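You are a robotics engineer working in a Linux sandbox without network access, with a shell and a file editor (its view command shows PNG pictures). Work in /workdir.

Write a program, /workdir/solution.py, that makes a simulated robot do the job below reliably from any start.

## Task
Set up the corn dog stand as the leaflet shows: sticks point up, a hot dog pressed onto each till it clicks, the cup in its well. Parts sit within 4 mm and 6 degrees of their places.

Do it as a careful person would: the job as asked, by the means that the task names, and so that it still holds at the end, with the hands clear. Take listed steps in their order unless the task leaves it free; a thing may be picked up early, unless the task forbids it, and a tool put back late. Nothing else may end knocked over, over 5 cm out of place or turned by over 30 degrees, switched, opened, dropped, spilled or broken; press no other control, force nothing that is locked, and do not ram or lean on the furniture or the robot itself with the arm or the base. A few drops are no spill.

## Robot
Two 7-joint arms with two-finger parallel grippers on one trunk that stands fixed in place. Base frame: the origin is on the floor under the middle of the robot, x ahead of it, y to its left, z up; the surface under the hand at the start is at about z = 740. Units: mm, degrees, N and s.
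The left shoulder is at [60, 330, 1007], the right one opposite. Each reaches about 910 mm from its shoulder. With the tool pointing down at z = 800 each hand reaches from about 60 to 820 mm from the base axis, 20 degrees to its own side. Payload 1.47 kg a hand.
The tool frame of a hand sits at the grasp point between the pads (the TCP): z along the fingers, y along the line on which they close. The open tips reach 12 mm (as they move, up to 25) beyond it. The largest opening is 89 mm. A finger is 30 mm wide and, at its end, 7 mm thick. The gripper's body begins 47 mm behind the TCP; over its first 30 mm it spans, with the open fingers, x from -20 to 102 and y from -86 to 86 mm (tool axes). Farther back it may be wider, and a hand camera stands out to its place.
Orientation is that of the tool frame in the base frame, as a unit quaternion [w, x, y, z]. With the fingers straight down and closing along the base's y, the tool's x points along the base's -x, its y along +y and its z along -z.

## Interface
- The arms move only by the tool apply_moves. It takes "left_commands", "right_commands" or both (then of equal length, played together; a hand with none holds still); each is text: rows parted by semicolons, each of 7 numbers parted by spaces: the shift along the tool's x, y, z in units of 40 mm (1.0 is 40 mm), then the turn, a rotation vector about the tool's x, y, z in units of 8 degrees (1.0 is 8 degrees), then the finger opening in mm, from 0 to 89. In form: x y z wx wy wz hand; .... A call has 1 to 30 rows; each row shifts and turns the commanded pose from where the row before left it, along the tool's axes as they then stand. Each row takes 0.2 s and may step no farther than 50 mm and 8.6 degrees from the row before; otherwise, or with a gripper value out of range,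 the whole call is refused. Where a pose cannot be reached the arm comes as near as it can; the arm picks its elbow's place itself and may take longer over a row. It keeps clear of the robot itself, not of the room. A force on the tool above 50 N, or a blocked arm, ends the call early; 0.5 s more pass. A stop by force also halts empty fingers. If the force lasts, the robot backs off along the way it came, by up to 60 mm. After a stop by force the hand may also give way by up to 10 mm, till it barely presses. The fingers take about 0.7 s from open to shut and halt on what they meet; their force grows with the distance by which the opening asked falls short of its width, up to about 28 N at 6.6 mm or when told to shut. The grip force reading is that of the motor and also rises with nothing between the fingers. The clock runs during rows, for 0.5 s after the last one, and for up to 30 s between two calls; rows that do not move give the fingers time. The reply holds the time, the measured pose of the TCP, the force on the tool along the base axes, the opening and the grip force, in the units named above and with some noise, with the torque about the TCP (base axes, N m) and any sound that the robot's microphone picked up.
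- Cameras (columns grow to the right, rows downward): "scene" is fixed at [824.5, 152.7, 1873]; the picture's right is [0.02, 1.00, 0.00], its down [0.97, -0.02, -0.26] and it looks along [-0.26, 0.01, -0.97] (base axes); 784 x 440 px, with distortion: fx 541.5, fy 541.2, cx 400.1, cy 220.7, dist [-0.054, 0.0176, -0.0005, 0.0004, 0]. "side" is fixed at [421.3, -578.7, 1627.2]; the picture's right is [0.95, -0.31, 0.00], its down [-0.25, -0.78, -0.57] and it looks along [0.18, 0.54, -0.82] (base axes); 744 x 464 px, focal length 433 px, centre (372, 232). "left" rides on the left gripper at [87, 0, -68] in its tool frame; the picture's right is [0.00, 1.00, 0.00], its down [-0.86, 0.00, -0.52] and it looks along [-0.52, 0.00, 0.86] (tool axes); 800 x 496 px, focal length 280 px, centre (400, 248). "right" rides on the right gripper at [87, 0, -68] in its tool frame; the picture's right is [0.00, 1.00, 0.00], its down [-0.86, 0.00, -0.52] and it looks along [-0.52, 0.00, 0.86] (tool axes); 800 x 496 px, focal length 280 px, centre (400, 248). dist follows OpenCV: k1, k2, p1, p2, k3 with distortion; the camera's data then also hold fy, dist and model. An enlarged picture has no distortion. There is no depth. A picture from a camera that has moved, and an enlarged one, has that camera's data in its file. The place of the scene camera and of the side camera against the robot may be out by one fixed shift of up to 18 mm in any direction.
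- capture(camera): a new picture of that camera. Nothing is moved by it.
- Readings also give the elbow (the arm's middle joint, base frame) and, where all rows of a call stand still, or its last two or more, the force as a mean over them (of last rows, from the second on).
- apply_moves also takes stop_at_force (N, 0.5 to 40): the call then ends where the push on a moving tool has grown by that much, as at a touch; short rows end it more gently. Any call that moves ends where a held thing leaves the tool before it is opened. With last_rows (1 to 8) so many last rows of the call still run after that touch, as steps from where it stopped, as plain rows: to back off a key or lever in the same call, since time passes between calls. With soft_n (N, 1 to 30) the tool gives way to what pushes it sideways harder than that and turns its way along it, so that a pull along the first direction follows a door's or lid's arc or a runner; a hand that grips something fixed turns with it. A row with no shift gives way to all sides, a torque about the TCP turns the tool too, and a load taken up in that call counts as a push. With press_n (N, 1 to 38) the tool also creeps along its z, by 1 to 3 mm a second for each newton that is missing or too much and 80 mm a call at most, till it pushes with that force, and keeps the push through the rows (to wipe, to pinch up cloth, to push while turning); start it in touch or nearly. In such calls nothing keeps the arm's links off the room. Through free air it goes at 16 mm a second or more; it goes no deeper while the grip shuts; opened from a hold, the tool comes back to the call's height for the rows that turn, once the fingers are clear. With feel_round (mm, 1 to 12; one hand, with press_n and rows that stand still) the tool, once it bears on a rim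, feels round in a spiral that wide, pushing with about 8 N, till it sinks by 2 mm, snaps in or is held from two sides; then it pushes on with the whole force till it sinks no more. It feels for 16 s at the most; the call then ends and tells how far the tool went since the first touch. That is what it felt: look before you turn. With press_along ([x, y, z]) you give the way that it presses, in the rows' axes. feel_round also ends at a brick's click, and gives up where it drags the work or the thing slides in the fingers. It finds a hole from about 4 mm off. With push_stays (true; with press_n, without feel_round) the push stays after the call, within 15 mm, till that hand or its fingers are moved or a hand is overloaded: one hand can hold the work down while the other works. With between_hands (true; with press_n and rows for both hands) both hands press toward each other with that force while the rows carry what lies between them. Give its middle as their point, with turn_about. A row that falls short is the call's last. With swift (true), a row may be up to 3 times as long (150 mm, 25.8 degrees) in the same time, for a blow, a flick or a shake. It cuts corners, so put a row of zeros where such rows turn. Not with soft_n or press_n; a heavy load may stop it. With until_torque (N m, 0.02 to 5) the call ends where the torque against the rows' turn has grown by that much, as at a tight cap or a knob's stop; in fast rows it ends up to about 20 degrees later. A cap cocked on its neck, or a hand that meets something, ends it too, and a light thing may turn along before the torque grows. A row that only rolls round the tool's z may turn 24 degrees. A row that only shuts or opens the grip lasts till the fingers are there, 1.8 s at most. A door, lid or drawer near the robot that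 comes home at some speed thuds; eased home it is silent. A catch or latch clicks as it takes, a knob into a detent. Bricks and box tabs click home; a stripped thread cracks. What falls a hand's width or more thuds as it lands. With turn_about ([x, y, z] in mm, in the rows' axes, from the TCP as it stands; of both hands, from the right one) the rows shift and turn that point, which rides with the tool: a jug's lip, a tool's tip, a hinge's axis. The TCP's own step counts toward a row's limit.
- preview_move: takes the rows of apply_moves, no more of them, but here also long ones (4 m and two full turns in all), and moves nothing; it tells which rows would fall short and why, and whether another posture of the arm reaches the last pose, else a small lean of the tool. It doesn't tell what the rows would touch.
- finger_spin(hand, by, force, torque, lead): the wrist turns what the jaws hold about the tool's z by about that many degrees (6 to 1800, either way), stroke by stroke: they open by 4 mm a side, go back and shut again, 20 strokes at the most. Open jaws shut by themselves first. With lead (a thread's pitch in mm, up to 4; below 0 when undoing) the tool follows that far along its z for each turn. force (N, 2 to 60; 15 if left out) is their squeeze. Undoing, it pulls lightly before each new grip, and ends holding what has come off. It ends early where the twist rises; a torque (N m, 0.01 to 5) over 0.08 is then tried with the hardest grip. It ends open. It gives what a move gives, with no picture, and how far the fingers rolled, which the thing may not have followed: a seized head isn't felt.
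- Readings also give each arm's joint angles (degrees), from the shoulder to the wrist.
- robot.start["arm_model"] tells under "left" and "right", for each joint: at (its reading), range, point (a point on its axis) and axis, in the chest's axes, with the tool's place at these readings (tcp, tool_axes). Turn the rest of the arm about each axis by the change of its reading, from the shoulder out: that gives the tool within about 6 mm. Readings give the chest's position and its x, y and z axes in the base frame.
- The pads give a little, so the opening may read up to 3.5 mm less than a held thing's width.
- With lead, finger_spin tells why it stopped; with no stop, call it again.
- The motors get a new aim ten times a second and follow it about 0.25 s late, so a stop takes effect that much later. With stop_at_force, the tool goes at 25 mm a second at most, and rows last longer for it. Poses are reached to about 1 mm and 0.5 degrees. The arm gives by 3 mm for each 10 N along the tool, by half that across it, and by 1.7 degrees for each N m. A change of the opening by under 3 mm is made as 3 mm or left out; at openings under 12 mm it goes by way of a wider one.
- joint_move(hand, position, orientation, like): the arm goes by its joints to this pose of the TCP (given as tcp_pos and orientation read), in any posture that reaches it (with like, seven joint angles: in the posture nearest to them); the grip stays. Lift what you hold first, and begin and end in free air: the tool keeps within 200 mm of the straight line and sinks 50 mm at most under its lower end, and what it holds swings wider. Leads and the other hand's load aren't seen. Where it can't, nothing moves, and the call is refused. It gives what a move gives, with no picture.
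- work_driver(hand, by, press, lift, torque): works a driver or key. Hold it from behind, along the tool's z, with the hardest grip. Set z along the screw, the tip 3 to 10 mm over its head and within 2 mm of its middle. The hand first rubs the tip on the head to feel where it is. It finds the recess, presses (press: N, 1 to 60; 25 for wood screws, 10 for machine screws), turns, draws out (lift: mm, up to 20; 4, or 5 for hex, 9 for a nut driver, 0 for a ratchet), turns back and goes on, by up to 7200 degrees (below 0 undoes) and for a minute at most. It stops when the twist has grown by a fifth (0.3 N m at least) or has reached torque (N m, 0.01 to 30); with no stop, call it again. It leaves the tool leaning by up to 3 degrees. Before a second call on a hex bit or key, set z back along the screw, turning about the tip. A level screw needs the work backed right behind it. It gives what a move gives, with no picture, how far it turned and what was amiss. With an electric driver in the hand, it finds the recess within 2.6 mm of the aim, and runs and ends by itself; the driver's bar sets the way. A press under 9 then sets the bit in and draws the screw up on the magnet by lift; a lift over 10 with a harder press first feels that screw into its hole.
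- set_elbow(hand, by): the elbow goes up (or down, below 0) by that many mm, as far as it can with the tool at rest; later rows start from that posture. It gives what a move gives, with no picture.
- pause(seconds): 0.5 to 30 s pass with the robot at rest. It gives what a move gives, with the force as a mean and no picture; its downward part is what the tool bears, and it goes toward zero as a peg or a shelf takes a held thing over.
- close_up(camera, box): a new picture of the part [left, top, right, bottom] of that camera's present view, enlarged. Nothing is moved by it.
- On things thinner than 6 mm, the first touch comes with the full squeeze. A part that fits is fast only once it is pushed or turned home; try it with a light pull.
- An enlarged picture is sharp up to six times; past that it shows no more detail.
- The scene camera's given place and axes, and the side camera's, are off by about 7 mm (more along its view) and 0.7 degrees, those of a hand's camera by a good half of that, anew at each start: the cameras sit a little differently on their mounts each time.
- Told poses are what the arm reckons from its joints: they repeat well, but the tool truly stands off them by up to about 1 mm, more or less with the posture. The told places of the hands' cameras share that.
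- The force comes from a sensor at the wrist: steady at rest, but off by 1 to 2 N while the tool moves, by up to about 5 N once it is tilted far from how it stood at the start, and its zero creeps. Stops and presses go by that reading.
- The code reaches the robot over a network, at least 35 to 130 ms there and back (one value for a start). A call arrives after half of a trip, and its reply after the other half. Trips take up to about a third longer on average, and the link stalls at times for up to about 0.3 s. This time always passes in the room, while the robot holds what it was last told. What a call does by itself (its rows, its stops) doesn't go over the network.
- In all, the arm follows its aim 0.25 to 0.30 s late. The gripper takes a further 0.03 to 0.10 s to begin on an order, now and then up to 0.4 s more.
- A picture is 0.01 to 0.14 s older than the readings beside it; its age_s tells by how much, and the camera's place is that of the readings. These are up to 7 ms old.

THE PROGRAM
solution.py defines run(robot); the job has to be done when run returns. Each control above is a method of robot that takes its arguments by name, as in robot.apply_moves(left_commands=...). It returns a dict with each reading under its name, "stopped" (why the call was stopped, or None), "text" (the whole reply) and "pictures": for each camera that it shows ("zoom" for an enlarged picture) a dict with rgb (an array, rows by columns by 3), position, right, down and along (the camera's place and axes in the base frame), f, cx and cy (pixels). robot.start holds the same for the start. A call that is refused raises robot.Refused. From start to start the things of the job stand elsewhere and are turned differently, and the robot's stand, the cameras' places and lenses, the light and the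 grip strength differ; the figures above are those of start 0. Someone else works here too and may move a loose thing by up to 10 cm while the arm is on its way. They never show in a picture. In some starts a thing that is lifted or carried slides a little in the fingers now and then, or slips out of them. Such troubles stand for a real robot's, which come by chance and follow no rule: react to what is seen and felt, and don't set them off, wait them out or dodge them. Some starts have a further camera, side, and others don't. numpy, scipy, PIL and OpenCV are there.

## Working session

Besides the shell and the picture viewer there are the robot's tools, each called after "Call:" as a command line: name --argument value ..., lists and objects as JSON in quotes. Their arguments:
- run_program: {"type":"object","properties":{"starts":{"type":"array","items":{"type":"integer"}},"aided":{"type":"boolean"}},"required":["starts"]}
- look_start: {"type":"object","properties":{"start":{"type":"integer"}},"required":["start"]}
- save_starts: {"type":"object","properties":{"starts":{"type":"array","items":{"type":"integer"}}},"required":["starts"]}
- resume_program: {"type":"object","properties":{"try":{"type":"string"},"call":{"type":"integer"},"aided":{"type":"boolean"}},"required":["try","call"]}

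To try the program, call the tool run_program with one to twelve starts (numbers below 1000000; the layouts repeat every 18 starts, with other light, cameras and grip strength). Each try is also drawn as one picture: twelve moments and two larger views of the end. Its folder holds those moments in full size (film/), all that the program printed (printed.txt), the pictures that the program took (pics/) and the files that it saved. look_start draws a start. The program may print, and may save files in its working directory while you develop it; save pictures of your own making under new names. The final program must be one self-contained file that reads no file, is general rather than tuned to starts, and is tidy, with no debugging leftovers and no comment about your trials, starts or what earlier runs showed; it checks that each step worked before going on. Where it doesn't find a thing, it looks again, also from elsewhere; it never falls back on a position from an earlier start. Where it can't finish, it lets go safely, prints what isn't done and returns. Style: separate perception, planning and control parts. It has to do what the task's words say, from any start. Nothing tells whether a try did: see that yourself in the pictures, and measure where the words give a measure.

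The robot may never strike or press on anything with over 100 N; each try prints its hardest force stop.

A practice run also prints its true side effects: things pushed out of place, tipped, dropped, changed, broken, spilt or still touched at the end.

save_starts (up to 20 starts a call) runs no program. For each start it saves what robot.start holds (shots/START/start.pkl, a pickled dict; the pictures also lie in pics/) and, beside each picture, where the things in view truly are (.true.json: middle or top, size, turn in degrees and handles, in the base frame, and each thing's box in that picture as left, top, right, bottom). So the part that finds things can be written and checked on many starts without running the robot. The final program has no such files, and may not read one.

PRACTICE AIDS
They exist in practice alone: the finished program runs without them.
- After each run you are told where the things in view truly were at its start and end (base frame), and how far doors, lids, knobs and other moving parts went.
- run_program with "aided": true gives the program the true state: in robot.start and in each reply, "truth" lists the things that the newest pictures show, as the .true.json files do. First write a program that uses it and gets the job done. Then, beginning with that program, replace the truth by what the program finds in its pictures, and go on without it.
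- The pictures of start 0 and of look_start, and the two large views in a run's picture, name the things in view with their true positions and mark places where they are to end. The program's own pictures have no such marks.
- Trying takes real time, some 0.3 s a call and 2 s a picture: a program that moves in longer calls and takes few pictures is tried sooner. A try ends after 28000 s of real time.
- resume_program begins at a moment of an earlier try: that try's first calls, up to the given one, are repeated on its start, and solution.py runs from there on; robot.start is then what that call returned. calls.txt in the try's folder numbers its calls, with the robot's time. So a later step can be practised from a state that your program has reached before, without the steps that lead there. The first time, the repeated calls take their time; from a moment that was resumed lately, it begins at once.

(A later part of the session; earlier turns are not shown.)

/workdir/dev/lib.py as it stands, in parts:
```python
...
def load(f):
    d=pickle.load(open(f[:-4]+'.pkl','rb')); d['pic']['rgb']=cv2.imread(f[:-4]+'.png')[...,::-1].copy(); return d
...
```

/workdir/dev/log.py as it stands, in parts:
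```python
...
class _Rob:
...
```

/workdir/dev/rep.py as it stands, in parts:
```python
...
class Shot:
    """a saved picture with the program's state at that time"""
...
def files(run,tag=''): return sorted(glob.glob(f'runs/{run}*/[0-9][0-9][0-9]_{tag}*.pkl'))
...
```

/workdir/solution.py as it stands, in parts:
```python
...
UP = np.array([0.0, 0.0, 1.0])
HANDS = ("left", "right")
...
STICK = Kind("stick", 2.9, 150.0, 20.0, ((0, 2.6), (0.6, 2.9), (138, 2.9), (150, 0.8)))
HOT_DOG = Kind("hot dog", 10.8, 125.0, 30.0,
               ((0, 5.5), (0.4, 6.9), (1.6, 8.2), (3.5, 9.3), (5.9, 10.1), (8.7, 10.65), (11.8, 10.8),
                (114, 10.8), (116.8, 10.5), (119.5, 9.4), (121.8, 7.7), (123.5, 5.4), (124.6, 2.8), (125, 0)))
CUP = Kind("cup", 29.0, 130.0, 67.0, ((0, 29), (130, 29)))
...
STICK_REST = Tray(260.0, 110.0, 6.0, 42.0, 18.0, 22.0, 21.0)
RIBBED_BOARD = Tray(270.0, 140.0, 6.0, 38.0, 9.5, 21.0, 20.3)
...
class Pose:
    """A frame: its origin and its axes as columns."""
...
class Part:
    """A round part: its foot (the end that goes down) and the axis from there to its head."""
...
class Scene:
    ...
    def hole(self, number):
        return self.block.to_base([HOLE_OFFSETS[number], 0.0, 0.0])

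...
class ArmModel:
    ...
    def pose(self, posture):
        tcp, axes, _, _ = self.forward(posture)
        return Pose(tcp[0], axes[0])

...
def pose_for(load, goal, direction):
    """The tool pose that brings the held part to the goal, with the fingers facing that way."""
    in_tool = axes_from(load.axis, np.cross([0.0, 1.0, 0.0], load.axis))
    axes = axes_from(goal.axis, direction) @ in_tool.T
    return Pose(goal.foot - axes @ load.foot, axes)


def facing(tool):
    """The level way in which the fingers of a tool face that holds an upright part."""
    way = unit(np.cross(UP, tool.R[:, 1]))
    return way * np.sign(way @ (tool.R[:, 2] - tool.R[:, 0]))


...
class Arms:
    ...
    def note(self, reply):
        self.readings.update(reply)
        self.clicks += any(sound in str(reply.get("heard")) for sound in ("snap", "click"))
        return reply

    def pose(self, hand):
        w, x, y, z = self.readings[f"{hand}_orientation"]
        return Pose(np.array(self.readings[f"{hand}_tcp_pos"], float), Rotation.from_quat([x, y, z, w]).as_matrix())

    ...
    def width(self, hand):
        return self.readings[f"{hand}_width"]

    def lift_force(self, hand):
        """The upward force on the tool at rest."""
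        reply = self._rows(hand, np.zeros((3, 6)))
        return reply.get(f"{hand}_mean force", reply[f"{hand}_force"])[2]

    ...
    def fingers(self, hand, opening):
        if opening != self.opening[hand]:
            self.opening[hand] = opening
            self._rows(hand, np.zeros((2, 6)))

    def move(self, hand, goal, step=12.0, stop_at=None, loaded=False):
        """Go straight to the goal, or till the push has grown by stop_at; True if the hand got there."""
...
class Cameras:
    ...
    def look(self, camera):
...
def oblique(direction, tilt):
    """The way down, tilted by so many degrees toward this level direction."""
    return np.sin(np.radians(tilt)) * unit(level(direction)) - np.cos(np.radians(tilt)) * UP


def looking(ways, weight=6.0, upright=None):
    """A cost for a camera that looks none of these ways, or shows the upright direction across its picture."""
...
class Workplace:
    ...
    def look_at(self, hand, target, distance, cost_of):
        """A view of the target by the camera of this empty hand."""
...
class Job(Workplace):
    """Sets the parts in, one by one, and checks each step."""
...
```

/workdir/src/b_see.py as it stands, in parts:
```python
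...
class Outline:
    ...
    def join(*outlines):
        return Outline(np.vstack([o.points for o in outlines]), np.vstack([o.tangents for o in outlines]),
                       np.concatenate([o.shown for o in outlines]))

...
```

```bash
cd /workdir && sed -i 's/a.readings=dict(d\[.last.\])/a.readings=dict(d["last"]); a.clicks=0/' dev/rep.py && cat > /tmp/a.py <<'E'
exec(open('/workdir/dev/rep.py').read())
for run in ('013_start1','013_start2'):
    F=files(run); 
    s=Shot(run,F[-1])
    for t in s.truth: print({k:v for k,v in t.items() if k!='box'})
    # history of hot dog positions
    print(run)
    for f in F:
        if 'confirm' in f or 'inspect' in f:
            d=pickle.load(open(f,'rb')); T=d['truth']
            b=[t for t in T if 'block' in t['name'] or 'stand' in t['name']]
            hd=[t for t in T if 'hot dog' in t['name'] and t['centre'][2]>850]
            if hd: print(f.split('/')[-1][:12], ' '.join('(%d,%d t%s)'%(*t['centre'][:2],t['tilt']) for t in sorted(hd,key=lambda t:t['centre'][0])))
E
OMP_NUM_THREADS=1 python /tmp/a.py | cut -c1-220
```

```text
{'name': 'skewer block', 'centre': [724.0, 30.0, 758.0], 'size': [360.0, 100.0, 36.0], 'yaw': -73.0, 'tilt': 0, 'foot_top_z': [740.0, 776.0]}
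{'name': 'pointed stick', 'centre': [745.0, -42.0, 821.0], 'size': [6.0, 6.0, 150.0], 'yaw': -55.0, 'tilt': 2, 'foot_top_z': [746.0, 896.0]}
{'name': 'pointed stick', 'centre': [732.0, 3.0, 821.0], 'size': [6.0, 6.0, 150.0], 'yaw': -50.0, 'tilt': 1, 'foot_top_z': [746.0, 896.0]}
{'name': 'pointed stick', 'centre': [718.0, 47.0, 821.0], 'size': [6.0, 6.0, 150.0], 'yaw': -50.0, 'tilt': 2, 'foot_top_z': [746.0, 896.0]}
{'name': 'pointed stick', 'centre': [704.0, 89.0, 821.0], 'size': [6.0, 6.0, 150.0], 'yaw': -80.0, 'tilt': 2, 'foot_top_z': [746.0, 896.0]}
{'name': 'pointed stick', 'centre': [690.0, 134.0, 821.0], 'size': [6.0, 6.0, 150.0], 'yaw': -101.0, 'tilt': 2, 'foot_top_z': [746.0, 896.0]}
{'name': 'pointed stick', 'centre': [678.0, 179.0, 821.0], 'size': [6.0, 6.0, 150.0], 'yaw': -65.0, 'tilt': 1, 'foot_top_z': [746.0, 896.0]}
{'name': 'dipping cup', 'centre': [765.0, -101.0, 817.0], 'size': [58.0, 58.0, 130.0], 'yaw': -168.0, 'tilt': 0, 'foot_top_z': [752.0, 882.0]}
{'name': 'hot dog', 'centre': [678.0, 180.0, 895.0], 'size': [21.0, 22.0, 125.0], 'yaw': 15.0, 'tilt': 1, 'foot_top_z': [833.0, 958.0]}
{'name': 'hot dog', 'centre': [688.0, 133.0, 895.0], 'size': [21.0, 22.0, 125.0], 'yaw': 10.0, 'tilt': 2, 'foot_top_z': [833.0, 958.0]}
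{'name': 'hot dog', 'centre': [702.0, 87.0, 895.0], 'size': [21.0, 22.0, 125.0], 'yaw': 26.0, 'tilt': 2, 'foot_top_z': [832.0, 958.0]}
{'name': 'hot dog', 'centre': [715.0, 48.0, 895.0], 'size': [21.0, 22.0, 125.0], 'yaw': -36.0, 'tilt': 2, 'foot_top_z': [832.0, 958.0]}
{'name': 'hot dog', 'centre': [731.0, 3.0, 895.0], 'size': [21.0, 22.0, 125.0], 'yaw': 2.0, 'tilt': 1, 'foot_top_z': [833.0, 958.0]}
{'name': 'hot dog', 'centre': [743.0, -42.0, 895.0], 'size': [21.0, 22.0, 125.0], 'yaw': 17.0, 'tilt': 2, 'foot_top_z': [833.0, 958.0]}
{'name': 'ribbed board', 'centre': [681.0, -243.0, 750.0], 'size': [140.0, 270.0, 21.0], 'yaw': -89.0, 'tilt': 0, 'foot_top_z': [740.0, 761.0]}
{'name': 'leaflet', 'centre': [984.0, 3.0, 873.0], 'size': [420.0, 193.0, 265.0], 'yaw': -85.0, 'tilt': 0, 'foot_top_z': [740.0, 1005.0]}
013_start1
064_confirm. (682,179 t2)
069_confirm. (683,178 t2) (697,135 t2)
074_confirm. (683,179 t2) (697,135 t2) (709,93 t2)
107_confirm. (684,178 t2) (697,135 t2) (709,94 t2) (715,48 t2)
112_confirm. (684,178 t2) (697,135 t2) (709,94 t2) (716,49 t2) (737,3 t2)
117_confirm. (684,178 t2) (697,135 t2) (709,94 t2) (716,49 t2) (737,4 t2) (751,-40 t2)
123_confirm. (684,178 t2) (697,135 t2) (709,94 t2) (716,49 t2) (737,4 t2) (751,-40 t2)
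124_inspect_ (684,178 t2) (697,135 t2) (709,94 t2) (716,49 t2) (737,4 t2) (751,-40 t2)
125_inspect_ (684,178 t2) (697,135 t2) (709,94 t2) (716,49 t2) (737,4 t2) (751,-40 t2)
127_confirm. (684,178 t2) (697,135 t2) (709,94 t2) (716,49 t2) (737,4 t2) (751,-40 t2)
129_confirm. (678,179 t0) (697,135 t2) (709,94 t2) (716,49 t2) (737,4 t2) (751,-41 t2)
131_confirm. (678,179 t0) (697,135 t2) (709,94 t2) (716,49 t2) (737,4 t2) (751,-41 t2)
133_confirm. (682,180 t2) (690,133 t1) (709,94 t2) (716,49 t2) (737,4 t2) (751,-41 t2)
135_confirm. (682,180 t2) (690,133 t1) (709,94 t2) (716,49 t2) (737,4 t2) (751,-41 t2)
137_confirm. (684,178 t2) (688,136 t2) (702,90 t2) (716,49 t2) (737,4 t2) (751,-41 t2)
139_confirm. (684,178 t2) (688,136 t2) (702,90 t2) (716,49 t2) (737,4 t2) (751,-41 t2)
141_confirm. (684,178 t2) (688,136 t2) (702,90 t2) (720,45 t1) (737,4 t2) (751,-41 t2)
143_confirm. (684,178 t2) (688,136 t2) (702,90 t2) (720,45 t1) (737,4 t2) (751,-41 t2)
145_confirm. (684,178 t2) (688,136 t2) (702,89 t2) (723,44 t2) (737,2 t2) (751,-41 t2)
147_confirm. (684,178 t2) (688,136 t2) (702,89 t2) (723,44 t2) (737,2 t2) (751,-41 t2)
149_confirm. (684,178 t2) (688,136 t2) (702,89 t2) (723,43 t2) (737,-1 t2) (743,-41 t2)
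150_inspect_ (684,178 t2) (688,136 t2) (702,89 t2) (723,43 t2) (737,-1 t2) (743,-41 t2)
151_inspect_ (684,178 t2) (688,136 t2) (702,89 t2) (723,43 t2) (737,-1 t2) (743,-41 t2)
153_confirm. (684,178 t2) (688,136 t2) (702,89 t2) (723,43 t2) (737,-1 t2) (743,-41 t2)
155_confirm. (683,179 t2) (688,136 t2) (702,89 t2) (723,43 t2) (737,-1 t2) (742,-41 t2)
157_confirm. (683,179 t2) (688,136 t2) (702,89 t2) (723,43 t2) (737,-1 t2) (742,-41 t2)
159_confirm. (683,179 t2) (689,135 t1) (702,88 t2) (723,42 t2) (737,-1 t2) (743,-40 t2)
161_confirm. (683,179 t2) (689,135 t1) (702,88 t2) (723,42 t2) (737,-1 t2) (743,-40 t2)
163_confirm. (684,178 t2) (688,136 t2) (710,92 t2) (723,42 t2) (737,-1 t2) (743,-39 t2)
165_confirm. (684,178 t2) (688,136 t2) (710,92 t2) (723,42 t2) (737,-1 t2) (743,-39 t2)
167_confirm. (684,178 t2) (688,136 t2) (710,93 t2) (719,45 t1) (737,-1 t2) (743,-39 t2)
169_confirm. (684,178 t2) (688,136 t2) (710,93 t2) (719,45 t1) (737,-1 t2) (743,-39 t2)
171_confirm. (684,178 t2) (688,136 t2) (710,93 t2) (718,44 t1) (736,2 t1) (742,-42 t2)
173_confirm. (684,178 t2) (688,136 t2) (710,93 t2) (718,44 t1) (736,2 t1) (742,-42 t2)
175_confirm. (684,178 t2) (688,136 t2) (710,93 t2) (717,43 t2) (735,-2 t2) (744,-44 t1)
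176_inspect_ (684,178 t2) (688,136 t2) (710,93 t2) (717,43 t2) (735,-2 t2) (744,-44 t1)
177_inspect_ (684,178 t2) (688,136 t2) (710,93 t2) (717,43 t2) (735,-2 t2) (744,-44 t1)
179_confirm. (684,178 t2) (688,136 t2) (710,93 t2) (717,43 t2) (735,-2 t2) (744,-44 t1)
181_confirm. (679,179 t0) (688,136 t2) (710,93 t2) (717,42 t2) (735,-2 t2) (743,-45 t2)
183_confirm. (679,179 t0) (688,136 t2) (710,93 t2) (717,42 t2) (735,-2 t2) (743,-45 t2)
185_confirm. (679,179 t0) (688,133 t2) (710,93 t2) (716,42 t2) (735,-2 t2) (743,-45 t2)
187_confirm. (679,179 t0) (688,133 t2) (710,93 t2) (716,42 t2) (735,-2 t2) (743,-45 t2)
189_confirm. (679,179 t0) (688,133 t2) (702,88 t2) (716,42 t2) (735,-2 t2) (744,-45 t2)
191_confirm. (679,179 t0) (688,133 t2) (702,88 t2) (716,42 t2) (735,-2 t2) (744,-45 t2)
193_confirm. (678,179 t0) (688,133 t2) (702,88 t2) (719,43 t1) (735,-2 t2) (744,-46 t2)
195_confirm. (678,179 t0) (688,133 t2) (702,88 t2) (719,43 t1) (735,-2 t2) (744,-46 t2)
197_confirm. (678,180 t1) (688,133 t2) (701,87 t2) (716,47 t1) (733,3 t0) (744,-46 t2)
199_confirm. (678,180 t1) (688,133 t2) (701,87 t2) (716,47 t1) (733,3 t0) (744,-46 t2)
201_confirm. (678,180 t1) (688,133 t2) (702,87 t2) (715,48 t2) (731,3 t1) (743,-42 t2)
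{'name': 'skewer block', 'centre': [531.0, -85.0, 758.0], 'size': [360.0, 100.0, 36.0], 'yaw': 1.0, 'tilt': 0, 'foot_top_z': [740.0, 776.0]}
{'name': 'pointed stick', 'centre': [604.0, -84.0, 821.0], 'size': [6.0, 6.0, 150.0], 'yaw': -94.0, 'tilt': 2, 'foot_top_z': [746.0, 896.0]}
{'name': 'pointed stick', 'centre': [560.0, -87.0, 821.0], 'size': [6.0, 6.0, 150.0], 'yaw': -35.0, 'tilt': 2, 'foot_top_z': [746.0, 896.0]}
{'name': 'pointed stick', 'centre': [513.0, -84.0, 821.0], 'size': [6.0, 6.0, 150.0], 'yaw': -49.0, 'tilt': 2, 'foot_top_z': [746.0, 896.0]}
{'name': 'pointed stick', 'centre': [466.0, -85.0, 821.0], 'size': [6.0, 6.0, 150.0], 'yaw': -51.0, 'tilt': 2, 'foot_top_z': [746.0, 896.0]}
{'name': 'pointed stick', 'centre': [423.0, -85.0, 821.0], 'size': [6.0, 6.0, 150.0], 'yaw': -53.0, 'tilt': 2, 'foot_top_z': [746.0, 896.0]}
{'name': 'pointed stick', 'centre': [376.0, -86.0, 821.0], 'size': [6.0, 6.0, 150.0], 'yaw': -70.0, 'tilt': 2, 'foot_top_z': [746.0, 896.0]}
{'name': 'dipping cup', 'centre': [668.0, -83.0, 817.0], 'size': [58.0, 58.0, 130.0], 'yaw': 24.0, 'tilt': 0, 'foot_top_z': [752.0, 882.0]}
{'name': 'hot dog', 'centre': [601.0, -85.0, 895.0], 'size': [21.0, 22.0, 125.0], 'yaw': 67.0, 'tilt': 2, 'foot_top_z': [832.0, 958.0]}
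{'name': 'hot dog', 'centre': [561.0, -89.0, 895.0], 'size': [21.0, 22.0, 125.0], 'yaw': -27.0, 'tilt': 2, 'foot_top_z': [832.0, 958.0]}
{'name': 'hot dog', 'centre': [512.0, -82.0, 895.0], 'size': [21.0, 22.0, 125.0], 'yaw': 52.0, 'tilt': 2, 'foot_top_z': [832.0, 958.0]}
{'name': 'hot dog', 'centre': [463.0, -85.0, 895.0], 'size': [21.0, 22.0, 125.0], 'yaw': -37.0, 'tilt': 2, 'foot_top_z': [832.0, 958.0]}
{'name': 'hot dog', 'centre': [424.0, -83.0, 895.0], 'size': [21.0, 22.0, 125.0], 'yaw': -36.0, 'tilt': 2, 'foot_top_z': [832.0, 958.0]}
{'name': 'hot dog', 'centre': [376.0, -84.0, 895.0], 'size': [21.0, 22.0, 125.0], 'yaw': -58.0, 'tilt': 2, 'foot_top_z': [832.0, 958.0]}
{'name': 'ribbed board', 'centre': [471.0, -353.0, 750.0], 'size': [140.0, 270.0, 21.0], 'yaw': -92.0, 'tilt': 0, 'foot_top_z': [740.0, 761.0]}
013_start2
101_confirm. (608,-80 t2)
106_confirm. (562,-83 t1) (607,-79 t2)
111_confirm. (515,-81 t2) (563,-83 t2) (606,-79 t2)
116_confirm. (472,-86 t2) (515,-80 t2) (564,-82 t2) (606,-79 t2)
121_confirm. (427,-88 t2) (473,-87 t2) (515,-80 t2) (564,-82 t2) (606,-79 t2)
134_confirm. (373,-86 t2) (427,-88 t2) (473,-87 t2) (515,-80 t2) (564,-82 t2) (606,-79 t2)
138_confirm. (372,-85 t2) (427,-88 t2) (473,-87 t2) (515,-80 t2) (564,-82 t2) (606,-79 t2)
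139_inspect_ (372,-85 t2) (427,-88 t2) (473,-87 t2) (515,-80 t2) (564,-82 t2) (606,-79 t2)
140_inspect_ (372,-85 t2) (427,-88 t2) (473,-87 t2) (515,-80 t2) (564,-82 t2) (606,-79 t2)
142_confirm. (372,-85 t2) (427,-88 t2) (473,-87 t2) (515,-80 t2) (564,-82 t2) (606,-79 t2)
144_confirm. (372,-85 t2) (427,-88 t2) (473,-87 t2) (515,-80 t2) (561,-81 t2) (602,-82 t2)
146_confirm. (372,-85 t2) (427,-88 t2) (473,-87 t2) (515,-80 t2) (561,-81 t2) (602,-82 t2)
148_confirm. (372,-85 t2) (427,-88 t2) (473,-87 t2) (515,-80 t2) (557,-84 t1) (603,-80 t2)
150_confirm. (372,-85 t2) (427,-88 t2) (473,-87 t2) (515,-80 t2) (557,-84 t1) (603,-80 t2)
152_confirm. (372,-85 t2) (427,-88 t2) (468,-90 t2) (510,-82 t2) (556,-84 t2) (603,-80 t2)
154_confirm. (372,-85 t2) (427,-88 t2) (468,-90 t2) (510,-82 t2) (556,-84 t2) (603,-80 t2)
156_confirm. (372,-85 t2) (424,-90 t2) (466,-85 t1) (510,-83 t2) (555,-84 t2) (603,-80 t2)
158_confirm. (372,-85 t2) (424,-90 t2) (466,-85 t1) (510,-83 t2) (555,-84 t2) (603,-80 t2)
160_confirm. (372,-85 t2) (421,-86 t0) (465,-84 t1) (510,-83 t2) (555,-85 t2) (603,-80 t2)
162_confirm. (372,-85 t2) (421,-86 t0) (465,-84 t1) (510,-83 t2) (555,-85 t2) (603,-80 t2)
164_confirm. (377,-84 t2) (422,-85 t1) (464,-84 t2) (510,-83 t2) (555,-85 t2) (603,-80 t2)
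165_inspect_ (377,-84 t2) (422,-85 t1) (464,-84 t2) (510,-83 t2) (555,-85 t2) (603,-80 t2)
166_inspect_ (377,-84 t2) (422,-85 t1) (464,-84 t2) (510,-83 t2) (555,-85 t2) (603,-80 t2)
168_confirm. (377,-84 t2) (422,-85 t1) (464,-84 t2) (510,-83 t2) (555,-85 t2) (603,-80 t2)
170_confirm. (377,-84 t2) (425,-84 t2) (464,-83 t2) (509,-83 t2) (555,-86 t2) (603,-84 t1)
172_confirm. (377,-84 t2) (425,-84 t2) (464,-83 t2) (509,-83 t2) (555,-86 t2) (603,-84 t1)
174_confirm. (377,-84 t2) (425,-84 t2) (463,-84 t2) (509,-83 t2) (559,-87 t1) (602,-84 t2)
176_confirm. (377,-84 t2) (425,-84 t2) (463,-84 t2) (509,-83 t2) (559,-87 t1) (602,-84 t2)
178_confirm. (377,-84 t2) (425,-83 t2) (463,-84 t2) (512,-85 t1) (559,-87 t1) (601,-84 t2)
180_confirm. (377,-84 t2) (425,-83 t2) (463,-84 t2) (512,-85 t1) (559,-87 t1) (601,-84 t2)
182_confirm. (377,-84 t2) (423,-82 t2) (466,-84 t1) (511,-85 t1) (561,-89 t2) (601,-84 t2)
184_confirm. (377,-84 t2) (423,-82 t2) (466,-84 t1) (511,-85 t1) (561,-89 t2) (601,-84 t2)
186_confirm. (376,-85 t1) (423,-82 t2) (465,-83 t2) (510,-84 t2) (561,-89 t2) (601,-84 t2)
187_inspect_ (376,-85 t1) (423,-82 t2) (465,-83 t2) (510,-84 t2) (561,-89 t2) (601,-84 t2)
188_inspect_ (376,-85 t1) (423,-82 t2) (465,-83 t2) (510,-84 t2) (561,-89 t2) (601,-84 t2)
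190_confirm. (376,-85 t1) (423,-82 t2) (465,-83 t2) (510,-84 t2) (561,-89 t2) (601,-84 t2)
192_confirm. (376,-85 t1) (422,-85 t1) (465,-83 t2) (509,-84 t2) (561,-89 t2) (601,-84 t2)
194_confirm. (376,-85 t1) (422,-85 t1) (465,-83 t2) (509,-84 t2) (561,-89 t2) (601,-84 t2)
196_confirm. (376,-84 t2) (425,-84 t2) (465,-83 t2) (509,-84 t2) (561,-89 t2) (601,-85 t2)
198_confirm. (376,-84 t2) (425,-84 t2) (465,-83 t2) (509,-84 t2) (561,-89 t2) (601,-85 t2)
200_confirm. (375,-83 t2) (425,-84 t2) (465,-83 t2) (509,-84 t2) (559,-88 t2) (601,-85 t2)
202_confirm. (375,-83 t2) (425,-84 t2) (465,-83 t2) (509,-84 t2) (559,-88 t2) (601,-85 t2)
204_confirm. (375,-83 t2) (425,-84 t2) (464,-83 t2) (512,-82 t2) (561,-89 t2) (601,-85 t2)
206_confirm. (375,-83 t2) (425,-84 t2) (464,-83 t2) (512,-82 t2) (561,-89 t2) (601,-85 t2)
208_confirm. (375,-83 t2) (425,-83 t2) (463,-85 t2) (512,-81 t2) (561,-89 t2) (601,-85 t2)
210_confirm. (375,-83 t2) (425,-83 t2) (463,-85 t2) (512,-81 t2) (561,-89 t2) (601,-85 t2)
212_confirm. (376,-84 t2) (424,-83 t2) (463,-85 t2) (512,-82 t2) (561,-89 t2) (601,-85 t2)
```

View /workdir/runs/013_start2/film.png

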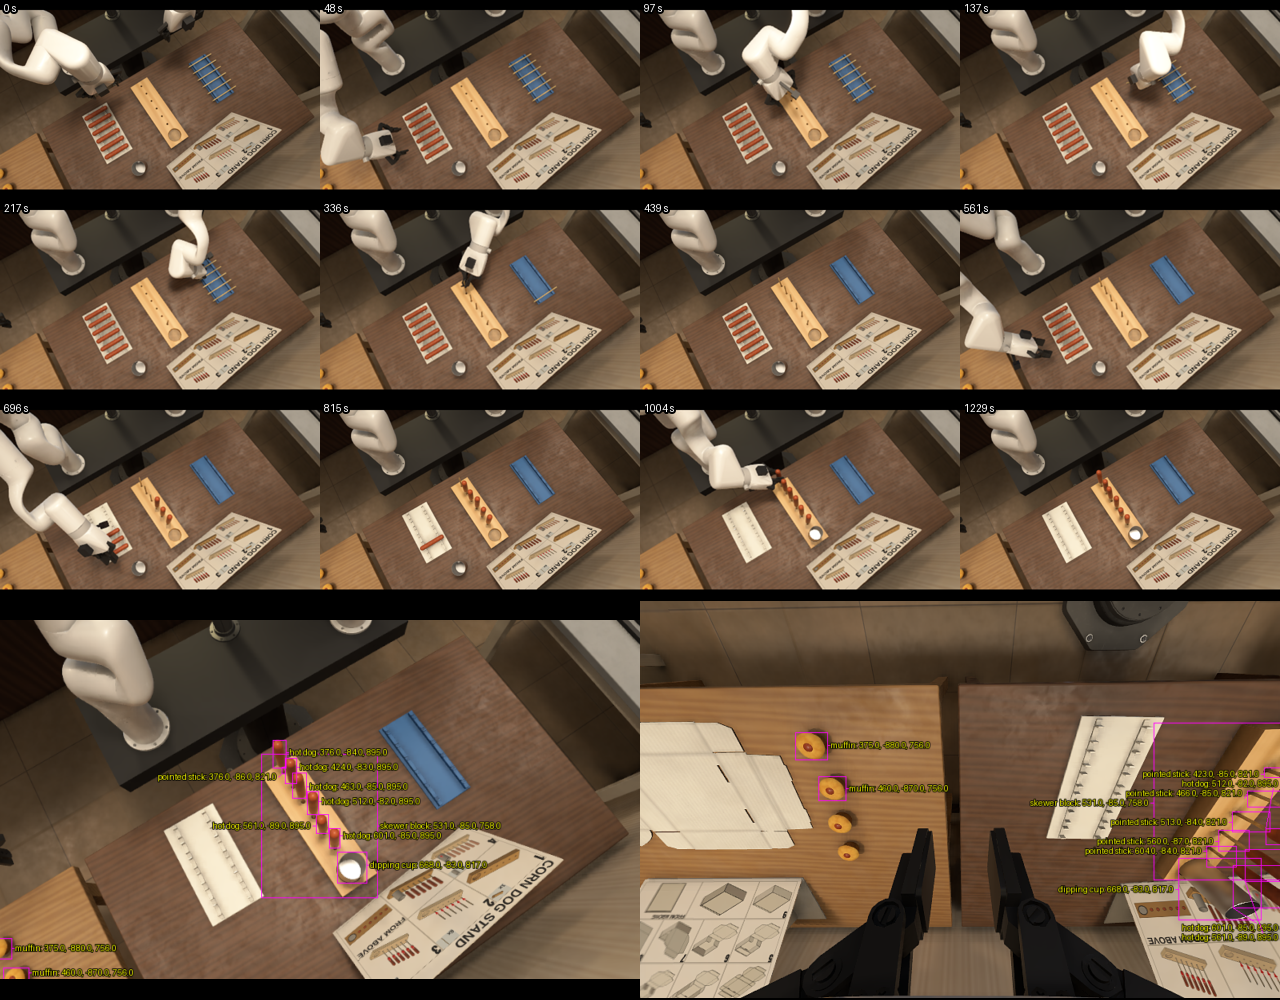

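View /workdir/start0/pics/000_scene.png

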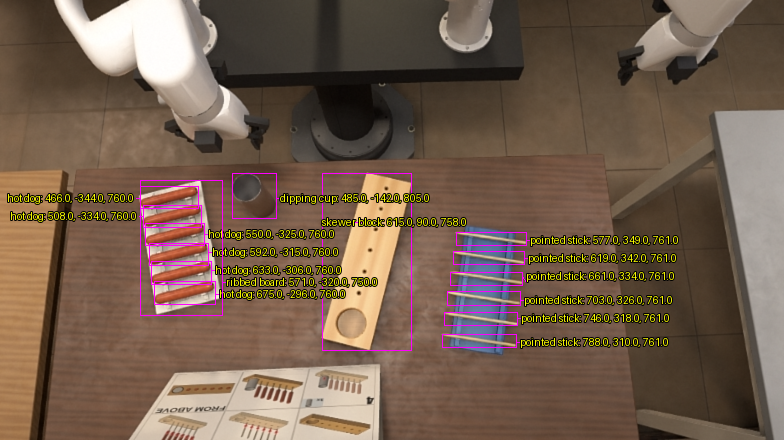

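```bash
cd /workdir && cat dev/p7.py | head -40; cat build.sh; grep -n "snap\|click" runs/013_start2/printed.txt | cut -c1-170; awk 'NR>=586 && NR<=624' runs/013_start2/printed.txt | cut -c1-170; sed -n 425,432p runs/013_start2/calls.txt | cut -c1-200
```

```text
def run(robot):
    b=Bot(robot); h='right'; b.grip[h]=0
    cmd=b.pose(h)
    def to(goal,step=8,extra=0,**k):
        nonlocal cmd
        a=cmd; R=a.R; rv=Rotation.from_matrix(R.T@goal.R).as_rotvec()
        n=min(30-extra,max(1,int(np.ceil(np.linalg.norm(goal.p-a.p)/step)))); rows=[]
        for i in range(n):
            rows.append([*(R.T@(goal.p-a.p)/n/40),*(np.degrees(rv)/n/8),b.grip[h]]); R=R@turn(rv/n)
        rep=b.send(h,rows+[[0]*6+[b.grip[h]]]*extra,'move',**k)
        if rep['stopped']:
            d=unit(goal.p-a.p); cmd=Pose(a.p+d*((b.pose(h).p-a.p)@d),goal.R)
        else: cmd=goal
        print('       cmd',cmd.p,'rot err',np.degrees(Rotation.from_matrix(b.pose(h).R@cmd.R.T).as_rotvec()))
        return rep
    hole=np.array([606,-84.7,895.])
    def show():
        b.cap(h,'x'); b.show('hot dog',hole)
    top=cmd
    to(top.shifted(-84*UP),stop_at_force=4); show()
    to(cmd.shifted(-24*UP),step=2,stop_at_force=20); show()
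    z=b.pose(h).p[2]
    for dz in (1,2,3,4):
        rep=to(Pose(np.array([*top.p[:2],z+dz]),top.R),extra=2)
        if rep[h+'_force'][2]<-0.3: break
    show()
    for g in (15,18,21,24,30): b.fingers(h,g); show()
    out=unit(0.35*UP-unit(top.R[:,2]*[1,1,0]))
    to(cmd.shifted(55*out)); show()
    for i in range(2):
        robot.pause(seconds=15); show()
#!/bin/sh
cd /workdir; cat src/*.py > solution.py; for f in "$@"; do cat $f >> solution.py; done; python -c "import ast;ast.parse(open('solution.py').read())"; wc -l solution.py
608:  377  592.5 press_on<set_in        r [602.9 -97.7 909.2] F [0.0, -0.6, 2.5] w 20.9 25.3 STOP 10 snap
646:  408  638.2 press_on<set_in        r [547.1 -74.1 915.5] F [-0.8, -0.2, 1.8] w 20.4 24.9 STOP 9  snap
686:  440  683.7 press_on<set_in        r [506.  -96.6 915.3] F [0.5, 0.7, 2.9] w 20.4 25.1 STOP 8  snap
719:  466  719.5 press_on<set_in        r [454.2 -73.8 916. ] F [-0.3, 0.0, 2.6] w 20.4 24.4 STOP 7  snap
755:  495  757.5 press_on<set_in        r [415.6 -75.7 908.1] F [-2.0, -0.7, 0.4] w 21.1 25.1 STOP 9  snap
844:  558  861.2 press_on<set_in        r [366.4 -73.1 919. ] F [-0.9, -0.3, 1.4] w 20.4 25.2 STOP 7  snap
== CHOOSE hot dog right [ 368.8 -346.9  760.2] direct True cost 0.7 lean 40 foot [47.5 -0.  61.7] (1.5s)
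  360  564.5 fingers<take           r [ 513.6 -442.4  872.2] F [-0.06, -0.41, 0.19] w 29.5 0.0  
  361  568.1 J take<fetch           r [ 368.8 -333.7  836.4] F [-0.5, -0.4, -0.3] w 29.5 0.1  
  362    0.0 PIC 097_take right
        . measure_lying hot dog mid [ 369.4 -347.4  760.2] ax [ 2. 57. -0.] g0.99 err [0.4 0.6 0.2] tilt 90 65/74 11/11 9/11 v[-0.1  0.6 -0.5 -0.1 -0.   1.8] 
  363  569.2 take<fetch             r [ 370.2 -333.5  837.6] F [-0.7, -0.3, -0.4] w 29.5 0.0  
  364  572.4 take<fetch             r [ 369.1 -334.1  776. ] F [-1.0, -0.4, -0.4] w 29.5 0.1  
  365  573.7 fingers<take           r [ 369.4 -333.9  776. ] F [-0.66, -0.42, -0.21] w 20.4 24.9  
  366    0.0 PIC 098_take right
        . check_in_hand hot dog mid [ 369.1 -347.9  760. ] ax [ 2. 57. -0.] g0.93 err [ 0.1  0.1 -0. ] tilt 90 | True 48/60 11/11 5/8 v[ 0.2  0.2 -0.5  0.2  0.  -6.1] 
  367  575.9 take<fetch             r [ 370.1 -333.8  837.2] F [-0.2, -0.7, -0.5] w 20.4 24.9  
  368  578.0 J bring_above<set_in   r [ 444.9 -192.4  886.1] F [-0.3, -0.4, -0.6] w 20.4 25.0  
  369  579.9 J bring_above<set_in   r [ 601.   -98.9 1052.8] F [0.6, -0.7, -0.4] w 20.4 25.5  
  370  581.7 J bring_above<set_in   r [600.5 -99.  993. ] F [-0.1, -0.6, -0.5] w 20.4 24.8  
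  371    0.0 PIC 099_bring_above right
        . check_in_hand hot dog mid [606.  -84.1 979.1] ax [ 0. -0. 57.] g0.92 err [ 1.  -0.1  0.1] tilt 0 | True 47/61 8/11 9/9 v[-0.1 -0.1  0.1  0.2 -0.  -0.7] 
        . measure_standing stick mid [605.8 -84.1 821. ] ax [-0. -0. 57.] g1.00 err [-0.2 -1.1 -0. ] tilt 0 26/34 0/0 11/11 v[-0.   0.1 -0.  -0.1 -0.2 -0. ] 
  372  583.1 press_on<set_in        r [600.9 -99.3 980.1] F [0.0, -0.2, -0.5] w 20.4 24.2  
  373  584.3 lift_force<press_on    r [601.1 -99.5 980.2] F [0.05, -0.16, -0.35] w 20.4 25.0  
  374  586.2 press_on<set_in        r [599.5 -99.5 955.9] F [0.3, -0.5, -0.3] w 20.4 25.5  
  375  588.2 press_on<set_in        r [600.9 -98.6 921. ] F [0.5, -0.2, -0.3] w 20.4 24.4  
  376  589.9 press_on<set_in        r [600.7 -98.  911.1] F [0.0, -0.4, 1.0] w 20.4 25.5 STOP 5  
  377  592.5 press_on<set_in        r [602.9 -97.7 909.2] F [0.0, -0.6, 2.5] w 20.9 25.3 STOP 10 snap
  378    0.0 PIC 100_leave_upright right
        . measure_block [530.6 -83.5 776. ] 0.5 | 0.99  
  379  593.6 leave_upright<press_on r [602.6 -97.1 909.4] F [0.5, -0.8, 1.3] w 20.9 24.9  
  380  595.6 lift_force<leave_upright r [602.5 -97.1 909.5] F [0.36, -0.45, 0.83] w 20.9 24.8  
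  381  596.5 leave_upright<press_on r [602.5 -97.1 909.5] F [0.3, -0.4, 0.8] w 20.9 25.2  
  382  597.8 lift_force<leave_upright r [602.5 -97.1 909.5] F [0.27, -0.4, 0.66] w 20.9 25.1  
  383  598.6 leave_upright<press_on r [602.7 -96.7 910.6] F [-0.1, -0.7, -0.2] w 20.9 24.6  
  384  599.8 lift_force<leave_upright r [602.7 -96.8 910.7] F [-0.08, -0.7, -0.22] w 20.9 25.4  
  385  600.9 fingers<leave_upright  r [602.7 -96.8 910.6] F [0.07, -0.51, -0.17] w 21.1 7.9  
  386  602.5 fingers<leave_upright  r [602.8 -96.8 910.7] F [0.15, -0.3, 0.17] w 22.0 2.2  
  387  603.5 fingers<leave_upright  r [602.7 -96.8 910.7] F [0.15, -0.28, 0.22] w 24.8 0.1  
  388  604.8 fingers<let_go         r [602.7 -96.8 910.7] F [0.16, -0.28, 0.23] w 29.5 0.0  
  389  606.4 let_go<leave_upright   r [ 584.2 -144.9  928.3] F [0.0, -0.3, 0.6] w 29.5 0.0  
  390    0.0 PIC 101_confirm right
        . measure_standing hot dog mid [608.9 -79.  895.6] ax [ 1.  2. 57.] g0.98 err [0.9 1.  0.6] tilt 2 70/74 8/11 7/11 v[ 0.2 -0.3  0.7  0.6  2.  -1.7] 
== CHOOSE hot dog right [ 411.6 -350.6  760.2] direct True cost 0.7 lean 32 foot [61.1  0.  58.4] (1.5s)
425 660.6 s apply_moves
426 660.8 s capture
427 662.7 s apply_moves
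428 664.5 s joint_move
429 666.6 s joint_move
430 668.0 s joint_move
431 669.3 s joint_move
432 670.6 s joint_move
```

```bash
cd /workdir && cat > dev/mkresume.py <<'E'
"""mkresume.py RUN PICNUMBER experiment.py : solution.py that goes on with the state saved at that picture"""
import sys,glob,pickle,base64,subprocess
run,n,exp=sys.argv[1:4]
d=pickle.load(open(glob.glob(f'runs/{run}*/%03d_*.pkl'%int(n))[0],'rb'))
blob=base64.b64encode(pickle.dumps({k:d[k] for k in ('last','scene','loads','mounts','fixed','calibrated')})).decode()
open('/tmp/res.py','w').write('''
import base64 as _b64
_S=_pk.loads(_b64.b64decode(%r))
_KINDS={k.name:k for k in (STICK,HOT_DOG,CUP)}
def _unplain(x):
    if isinstance(x,tuple) and x and isinstance(x[0],str) and x[0]=='Pose': return Pose(x[1],x[2])
    if isinstance(x,tuple) and x and isinstance(x[0],str) and x[0]=='Part': return Part(_KINDS[x[1]],*x[2:])
    if isinstance(x,dict): return {({260.0:STICK_REST,270.0:RIBBED_BOARD}.get(k,k) if isinstance(k,float) else k):_unplain(v) for k,v in x.items()}
    if isinstance(x,list): return [_unplain(v) for v in x]
    return x
def run(robot):
    global _rob
    _rob=_Rob(robot); _rob.start={**_S['last'],**robot.start}
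    _rob.start['pictures']={c:dict(position=[0,0,0],right=[1,0,0],down=[0,1,0],along=[0,0,1]) for c in ('left','right','scene')}
    j=Job(_rob); j.cameras.mounts=_unplain(_S['mounts']); j.cameras.fixed=_unplain(_S['fixed']); j.cameras.calibrated=set(_S['calibrated'])
    for k,v in _unplain(_S['scene']).items(): setattr(j.scene,k,v)
    j.loads=_unplain(_S['loads']); j.examined={'block',STICK,HOT_DOG,CUP}
    for h in HANDS: j.arms.opening[h]=0.0 if h in j.loads else round(j.arms.width(h))
    try: experiment(j)
    except Exception: print('CRASH'); print(_tb.format_exc())
'''%blob)
subprocess.run(['./build.sh','dev/log.py','/tmp/res.py',exp])
E
cat > dev/x1.py <<'E'
def experiment(j):
    arms,scene,h=j.arms,j.scene,'right'
    tool=arms.pose(h); direction=facing(tool); side=np.cross(UP,direction)
    print('direction',direction*100)
    scene.hot_dogs[5]=scene.goal(HOT_DOG,5)
    j.look_at('left',scene.hole(5)+120*UP,200.0,looking([oblique(way*side,70) for way in (1,-1)]))
    goal=scene.goal(HOT_DOG,5)
    up=pose_for(j.loads[h],goal,direction); z0=tool.p[2]+1.7
    def servo(p):
        for _ in range(3):
            if np.linalg.norm(arms.pose(h).p-p)<0.3: break
            arms.move(h,Pose(p,up.R))
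    def show(tag):
        for c in ('left',):
            v=j.cameras.look(c)
        t=[t for t in _rob.truth if 'hot dog' in t['name'] and t['centre'][2]>850]
        s=[t for t in _rob.truth if 'stick' in t['name'] and t['centre'][0]>590]
        print('##',tag,[(t['centre'],t['tilt']) for t in t+s])
    for dx,dy in ((0,-1),(0,0),(-1,-1),(1,-1),(0,-2),(-1,-2),(1,-2),(-1,0),(1,0)):
        arms.fingers(h,0.0)
        servo(np.array([up.p[0]+dx,up.p[1]+dy,z0]))
        print('## trial',dx,dy,arms.pose(h).p-up.p,arms.lift_force(h))
        show('held')
        for o in (18.0,21.0,24.0,34.0): arms.fingers(h,o)
        show('0')
        for t in (5,10,30,30):
            arms.note(_rob.r.pause(seconds=t)); show(t)
E
python dev/mkresume.py 013_start2 100 dev/x1.py; sed -n 375,379p runs/013_start2/calls.txt
```

```text
2237 solution.py
375 588.2 s apply_moves
376 589.9 s apply_moves
377 592.5 s apply_moves
378 592.7 s capture
379 593.6 s apply_moves
```

Call:
resume_program --try "013_start2" --call 377 --aided true

```text
start 2: the program ran to its end; ended at 1385 s after 168 calls; force stops 0; side effects: none; picture: runs/014_start2/film.png
truly, at the start (base frame, mm): skewer block middle [531.0, -86.0, 758.0], turned 1.0 degrees; pointed stick middle [415.0, 245.0, 761.0], turned 180.0 degrees; pointed stick middle [458.0, 245.0, 761.0], turned 180.0 degrees; pointed stick middle [501.0, 245.0, 761.0], turned 180.0 degrees; pointed stick middle [544.0, 245.0, 761.0], turned 180.0 degrees; pointed stick middle [587.0, 245.0, 761.0], turned 180.0 degrees; pointed stick middle [630.0, 244.0, 761.0], turned 180.0 degrees; dipping cup middle [705.0, -294.0, 805.0], turned -167.0 degrees; hot dog middle [368.0, -350.0, 760.0], turned -179.0 degrees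; hot dog middle [411.0, -351.0, 760.0], turned -179.0 degrees; hot dog middle [454.0, -352.0, 760.0], turned -179.0 degrees; hot dog middle [497.0, -353.0, 760.0], turned -179.0 degrees; hot dog middle [540.0, -354.0, 760.0], turned -179.0 degrees; hot dog middle [583.0, -355.0, 760.0], turned -179.0 degrees; ribbed board middle [476.0, -353.0, 750.0], turned -91.0 degrees; stick rest middle [523.0, 245.0, 751.0], turned -90.0 degrees
truly, at the end (base frame, mm): skewer block middle [531.0, -85.0, 758.0], turned 1.0 degrees; pointed stick middle [605.0, -86.0, 821.0], turned -80.0 degrees; pointed stick middle [560.0, -85.0, 821.0], turned -39.0 degrees; pointed stick middle [514.0, -85.0, 821.0], turned -50.0 degrees; pointed stick middle [468.0, -87.0, 821.0], turned -49.0 degrees; pointed stick middle [421.0, -87.0, 821.0], turned -59.0 degrees; pointed stick middle [376.0, -87.0, 821.0], turned -69.0 degrees; dipping cup middle [705.0, -294.0, 805.0], turned -167.0 degrees; hot dog middle [605.0, -89.0, 897.0], turned 17.0 degrees; hot dog middle [411.0, -351.0, 760.0], turned -179.0 degrees; hot dog middle [454.0, -352.0, 760.0], turned -179.0 degrees; hot dog middle [497.0, -353.0, 760.0], turned -179.0 degrees; hot dog middle [540.0, -354.0, 760.0], turned -179.0 degrees; hot dog middle [583.0, -356.0, 760.0], turned -179.0 degrees; stick rest middle [532.0, 245.0, 751.0], turned -90.0 degrees; leaflet middle [844.0, 23.0, 873.0], turned -85.0 degrees
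8 servo<experiment       r [599.7 -98.5 971.9] F [0.1, -0.5, -0.2] w 19.6 25.3  
  108 1214.0 lift_force<experiment  r [599.7 -98.5 971.9] F [-0.04, -0.64, -0.17] w 19.6 25.1  
## trial -1 0 [-0.8  0.3 63. ] -0.17
  109    0.0 PIC 044_show left
## held [([604.0, -86.0, 897.0], 2), ([605.0, -84.0, 821.0], 1)]
  110 1215.2 fingers<experiment     r [599.9 -98.6 971.9] F [-0.06, -0.73, 0.01] w 20.4 5.4  
  111 1216.8 fingers<experiment     r [599.8 -98.6 971.9] F [-0.08, -0.74, 0.04] w 21.1 0.1  
  112 1217.8 fingers<experiment     r [599.8 -98.5 971.9] F [-0.09, -0.69, 0.06] w 23.9 0.1  
  113 1219.1 fingers<experiment     r [599.8 -98.5 972. ] F [-0.08, -0.7, 0.07] w 34.0 0.1  
  114    0.0 PIC 045_show left
## 0 [([603.0, -88.0, 897.0], 2), ([605.0, -86.0, 821.0], 2)]
  115    0.0 PIC 046_show left
## 5 [([603.0, -88.0, 897.0], 2), ([605.0, -86.0, 821.0], 2)]
  116    0.0 PIC 047_show left
## 10 [([603.0, -88.0, 897.0], 2), ([605.0, -86.0, 821.0], 2)]
  117    0.0 PIC 048_show left
## 30 [([603.0, -88.0, 897.0], 2), ([605.0, -86.0, 821.0], 2)]
  118    0.0 PIC 049_show left
## 30 [([603.0, -88.0, 897.0], 2), ([605.0, -86.0, 821.0], 2)]
  119 1298.5 fingers<experiment     r [599.8 -98.6 972. ] F [-0.14, -0.51, 0.08] w 19.6 24.9  
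  120 1299.3 servo<experiment       r [601.4 -98.5 971.8] F [-1.4, -0.1, 1.0] w 19.6 24.5  
  121 1300.2 servo<experiment       r [601.5 -98.7 971.8] F [-1.4, 0.0, 0.5] w 19.6 24.6  
  122 1301.4 lift_force<experiment  r [601.6 -98.7 971.9] F [-1.38, 0.12, 0.36] w 19.6 24.9  
## trial 1 0 [ 1.   0.1 62.9] 0.36
  123    0.0 PIC 050_show left
## held [([605.0, -88.0, 897.0], 2), ([606.0, -86.0, 821.0], 2)]
  124 1302.7 fingers<experiment     r [601.8 -99.1 972.2] F [-0.6, -0.16, 0.02] w 20.4 5.7  
  125 1304.2 fingers<experiment     r [602.1 -99.3 972.2] F [-0.14, -0.4, -0.11] w 21.1 0.1  
  126 1305.3 fingers<experiment     r [602.  -99.3 972.2] F [-0.13, -0.43, -0.1] w 23.9 0.0  
  127 1306.5 fingers<experiment     r [602.  -99.3 972.2] F [-0.15, -0.44, -0.11] w 34.0 0.2  
  128    0.0 PIC 051_show left
## 0 [([605.0, -89.0, 897.0], 2), ([605.0, -86.0, 821.0], 2)]
  129    0.0 PIC 052_show left
## 5 [([605.0, -89.0, 897.0], 2), ([605.0, -86.0, 821.0], 2)]
  130    0.0 PIC 053_show left
## 10 [([605.0, -89.0, 897.0], 2), ([605.0, -86.0, 821.0], 2)]
  131    0.0 PIC 054_show left
## 30 [([605.0, -89.0, 897.0], 2), ([605.0, -86.0, 821.0], 2)]
  132    0.0 PIC 055_show left
## 30 [([605.0, -89.0, 897.0], 2), ([605.0, -86.0, 821.0], 2)]
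```

```bash
cd /workdir; head -30 runs/014_start2/printed.txt | cut -c1-200; grep "##" runs/014_start2/printed.txt | head -40; sed -n 370,384p runs/014_start2/calls.txt
```

```text
direction [33.5 94.2 -0. ]
    1  591.5 J experiment<run       l [ 580.5  245.9 1031.1] F [-0.4, -0.1, -0.1] w 88.8 0.1  
    2  593.9 J experiment<run       l [545.9  10.7 920.4] F [-0.4, 0.3, -0.2] w 88.8 0.0  
    3    0.0 PIC 001_experiment left
    4  594.9 servo<experiment       r [600.6 -99.6 971.2] F [0.1, -0.3, -0.7] w 20.4 24.6  
    5  595.7 servo<experiment       r [600.7 -99.9 972.7] F [0.4, -0.4, -0.2] w 20.4 24.7  
    6  596.6 servo<experiment       r [600.9 -99.9 971.2] F [0.1, 0.0, 0.0] w 20.4 24.8  
    7  597.8 lift_force<experiment  r [600.9 -99.9 971.3] F [0.26, -0.04, 0.03] w 20.4 25.5  
## trial 0 -1 [ 0.4 -1.1 62.3] 0.03
    8    0.0 PIC 002_show left
## held [([606.0, -85.0, 957.0], 5), ([607.0, -82.0, 821.0], 2)]
    9  599.0 fingers<experiment     r [600.9 -99.9 971.2] F [0.29, -0.04, 0.04] w 21.1 7.6  
   10  600.6 fingers<experiment     r [601.  -99.8 971.4] F [0.27, -0.04, 0.41] w 20.9 0.1  
   11  601.6 fingers<experiment     r [600.9 -99.8 971.4] F [0.27, 0.0, 0.48] w 23.9 0.1  
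   12  602.9 fingers<experiment     r [601.  -99.8 971.4] F [0.27, 0.01, 0.44] w 34.0 0.0  
   13    0.0 PIC 003_show left
## 0 [([605.0, -86.0, 897.0], 1), ([606.0, -85.0, 821.0], 1)]
   14    0.0 PIC 004_show left
## 5 [([605.0, -86.0, 897.0], 1), ([606.0, -85.0, 821.0], 1)]
   15    0.0 PIC 005_show left
## 10 [([605.0, -86.0, 897.0], 1), ([606.0, -85.0, 821.0], 1)]
   16    0.0 PIC 006_show left
## 30 [([605.0, -86.0, 897.0], 1), ([606.0, -85.0, 821.0], 1)]
   17    0.0 PIC 007_show left
## 30 [([605.0, -86.0, 897.0], 1), ([606.0, -85.0, 821.0], 1)]
   18  682.3 fingers<experiment     r [600.9 -99.8 971.4] F [0.26, 0.19, 0.45] w 19.6 24.7  
   19  683.2 servo<experiment       r [600.5 -98.3 972.2] F [0.1, 0.1, 0.3] w 19.6 24.8  
   20  684.0 servo<experiment       r [600.  -99.  972.3] F [0.2, 0.2, 0.0] w 19.6 25.1  
   21  684.9 servo<experiment       r [600.9 -99.1 971.6] F [0.2, 0.5, 0.3] w 19.6 24.7  
   22  686.1 lift_force<experiment  r [600.9 -99.1 971.6] F [0.17, 0.23, 0.24] w 19.6 24.7  
## trial 0 -1 [ 0.4 -1.1 62.3] 0.03
## held [([606.0, -85.0, 957.0], 5), ([607.0, -82.0, 821.0], 2)]
## 0 [([605.0, -86.0, 897.0], 1), ([606.0, -85.0, 821.0], 1)]
## 5 [([605.0, -86.0, 897.0], 1), ([606.0, -85.0, 821.0], 1)]
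## 10 [([605.0, -86.0, 897.0], 1), ([606.0, -85.0, 821.0], 1)]
## 30 [([605.0, -86.0, 897.0], 1), ([606.0, -85.0, 821.0], 1)]
## 30 [([605.0, -86.0, 897.0], 1), ([606.0, -85.0, 821.0], 1)]
## trial 0 0 [ 0.4 -0.3 62.7] 0.24
## held [([605.0, -86.0, 897.0], 0), ([606.0, -85.0, 821.0], 1)]
## 0 [([605.0, -87.0, 897.0], 1), ([605.0, -85.0, 821.0], 1)]
## 5 [([605.0, -87.0, 897.0], 1), ([605.0, -85.0, 821.0], 1)]
## 10 [([605.0, -87.0, 897.0], 1), ([605.0, -85.0, 821.0], 1)]
## 30 [([605.0, -87.0, 897.0], 1), ([605.0, -85.0, 821.0], 1)]
## 30 [([605.0, -87.0, 897.0], 1), ([605.0, -85.0, 821.0], 1)]
## trial -1 -1 [-1.  -0.9 62.8] -0.1
## held [([604.0, -87.0, 897.0], 2), ([605.0, -85.0, 821.0], 2)]
## 0 [([603.0, -88.0, 897.0], 2), ([605.0, -86.0, 821.0], 2)]
## 5 [([603.0, -88.0, 897.0], 2), ([605.0, -86.0, 821.0], 2)]
## 10 [([603.0, -88.0, 897.0], 2), ([605.0, -86.0, 821.0], 2)]
## 30 [([603.0, -88.0, 897.0], 2), ([605.0, -86.0, 821.0], 2)]
## 30 [([603.0, -88.0, 897.0], 2), ([605.0, -86.0, 821.0], 2)]
## trial 1 -1 [ 1.  -0.5 62.9] 0.28
## held [([605.0, -88.0, 897.0], 2), ([606.0, -86.0, 821.0], 2)]
## 0 [([605.0, -89.0, 897.0], 2), ([605.0, -86.0, 821.0], 2)]
## 5 [([605.0, -89.0, 897.0], 2), ([605.0, -86.0, 821.0], 2)]
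## 10 [([605.0, -89.0, 897.0], 2), ([605.0, -86.0, 821.0], 2)]
## 30 [([605.0, -89.0, 897.0], 2), ([605.0, -86.0, 821.0], 2)]
## 30 [([605.0, -89.0, 897.0], 2), ([605.0, -86.0, 821.0], 2)]
## trial 0 -2 [ 0.2 -2.2 62.9] 2.4
## held [([604.0, -90.0, 896.0], 2), ([605.0, -86.0, 821.0], 3)]
## 0 [([604.0, -89.0, 897.0], 2), ([605.0, -86.0, 821.0], 2)]
## 5 [([604.0, -89.0, 897.0], 2), ([605.0, -86.0, 821.0], 2)]
## 10 [([604.0, -89.0, 897.0], 2), ([605.0, -86.0, 821.0], 2)]
## 30 [([604.0, -89.0, 897.0], 2), ([605.0, -86.0, 821.0], 2)]
## 30 [([604.0, -89.0, 897.0], 2), ([605.0, -86.0, 821.0], 2)]
## trial -1 -2 [-0.8 -1.8 63.4] -0.33
## held [([603.0, -88.0, 897.0], 2), ([605.0, -86.0, 821.0], 2)]
## 0 [([604.0, -89.0, 897.0], 2), ([605.0, -86.0, 821.0], 2)]
## 5 [([604.0, -89.0, 897.0], 2), ([605.0, -86.0, 821.0], 2)]
## 10 [([604.0, -89.0, 897.0], 2), ([605.0, -86.0, 821.0], 2)]
370 578.8 s joint_move
371 578.9 s capture
372 580.2 s apply_moves
373 581.4 s apply_moves
374 582.9 s apply_moves
375 584.1 s apply_moves
376 585.2 s apply_moves
377 588.1 s apply_moves
378 591.5 s joint_move
379 593.9 s joint_move
380 594.0 s capture
381 594.9 s apply_moves
382 595.7 s apply_moves
383 596.6 s apply_moves
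384 597.8 s apply_moves
```

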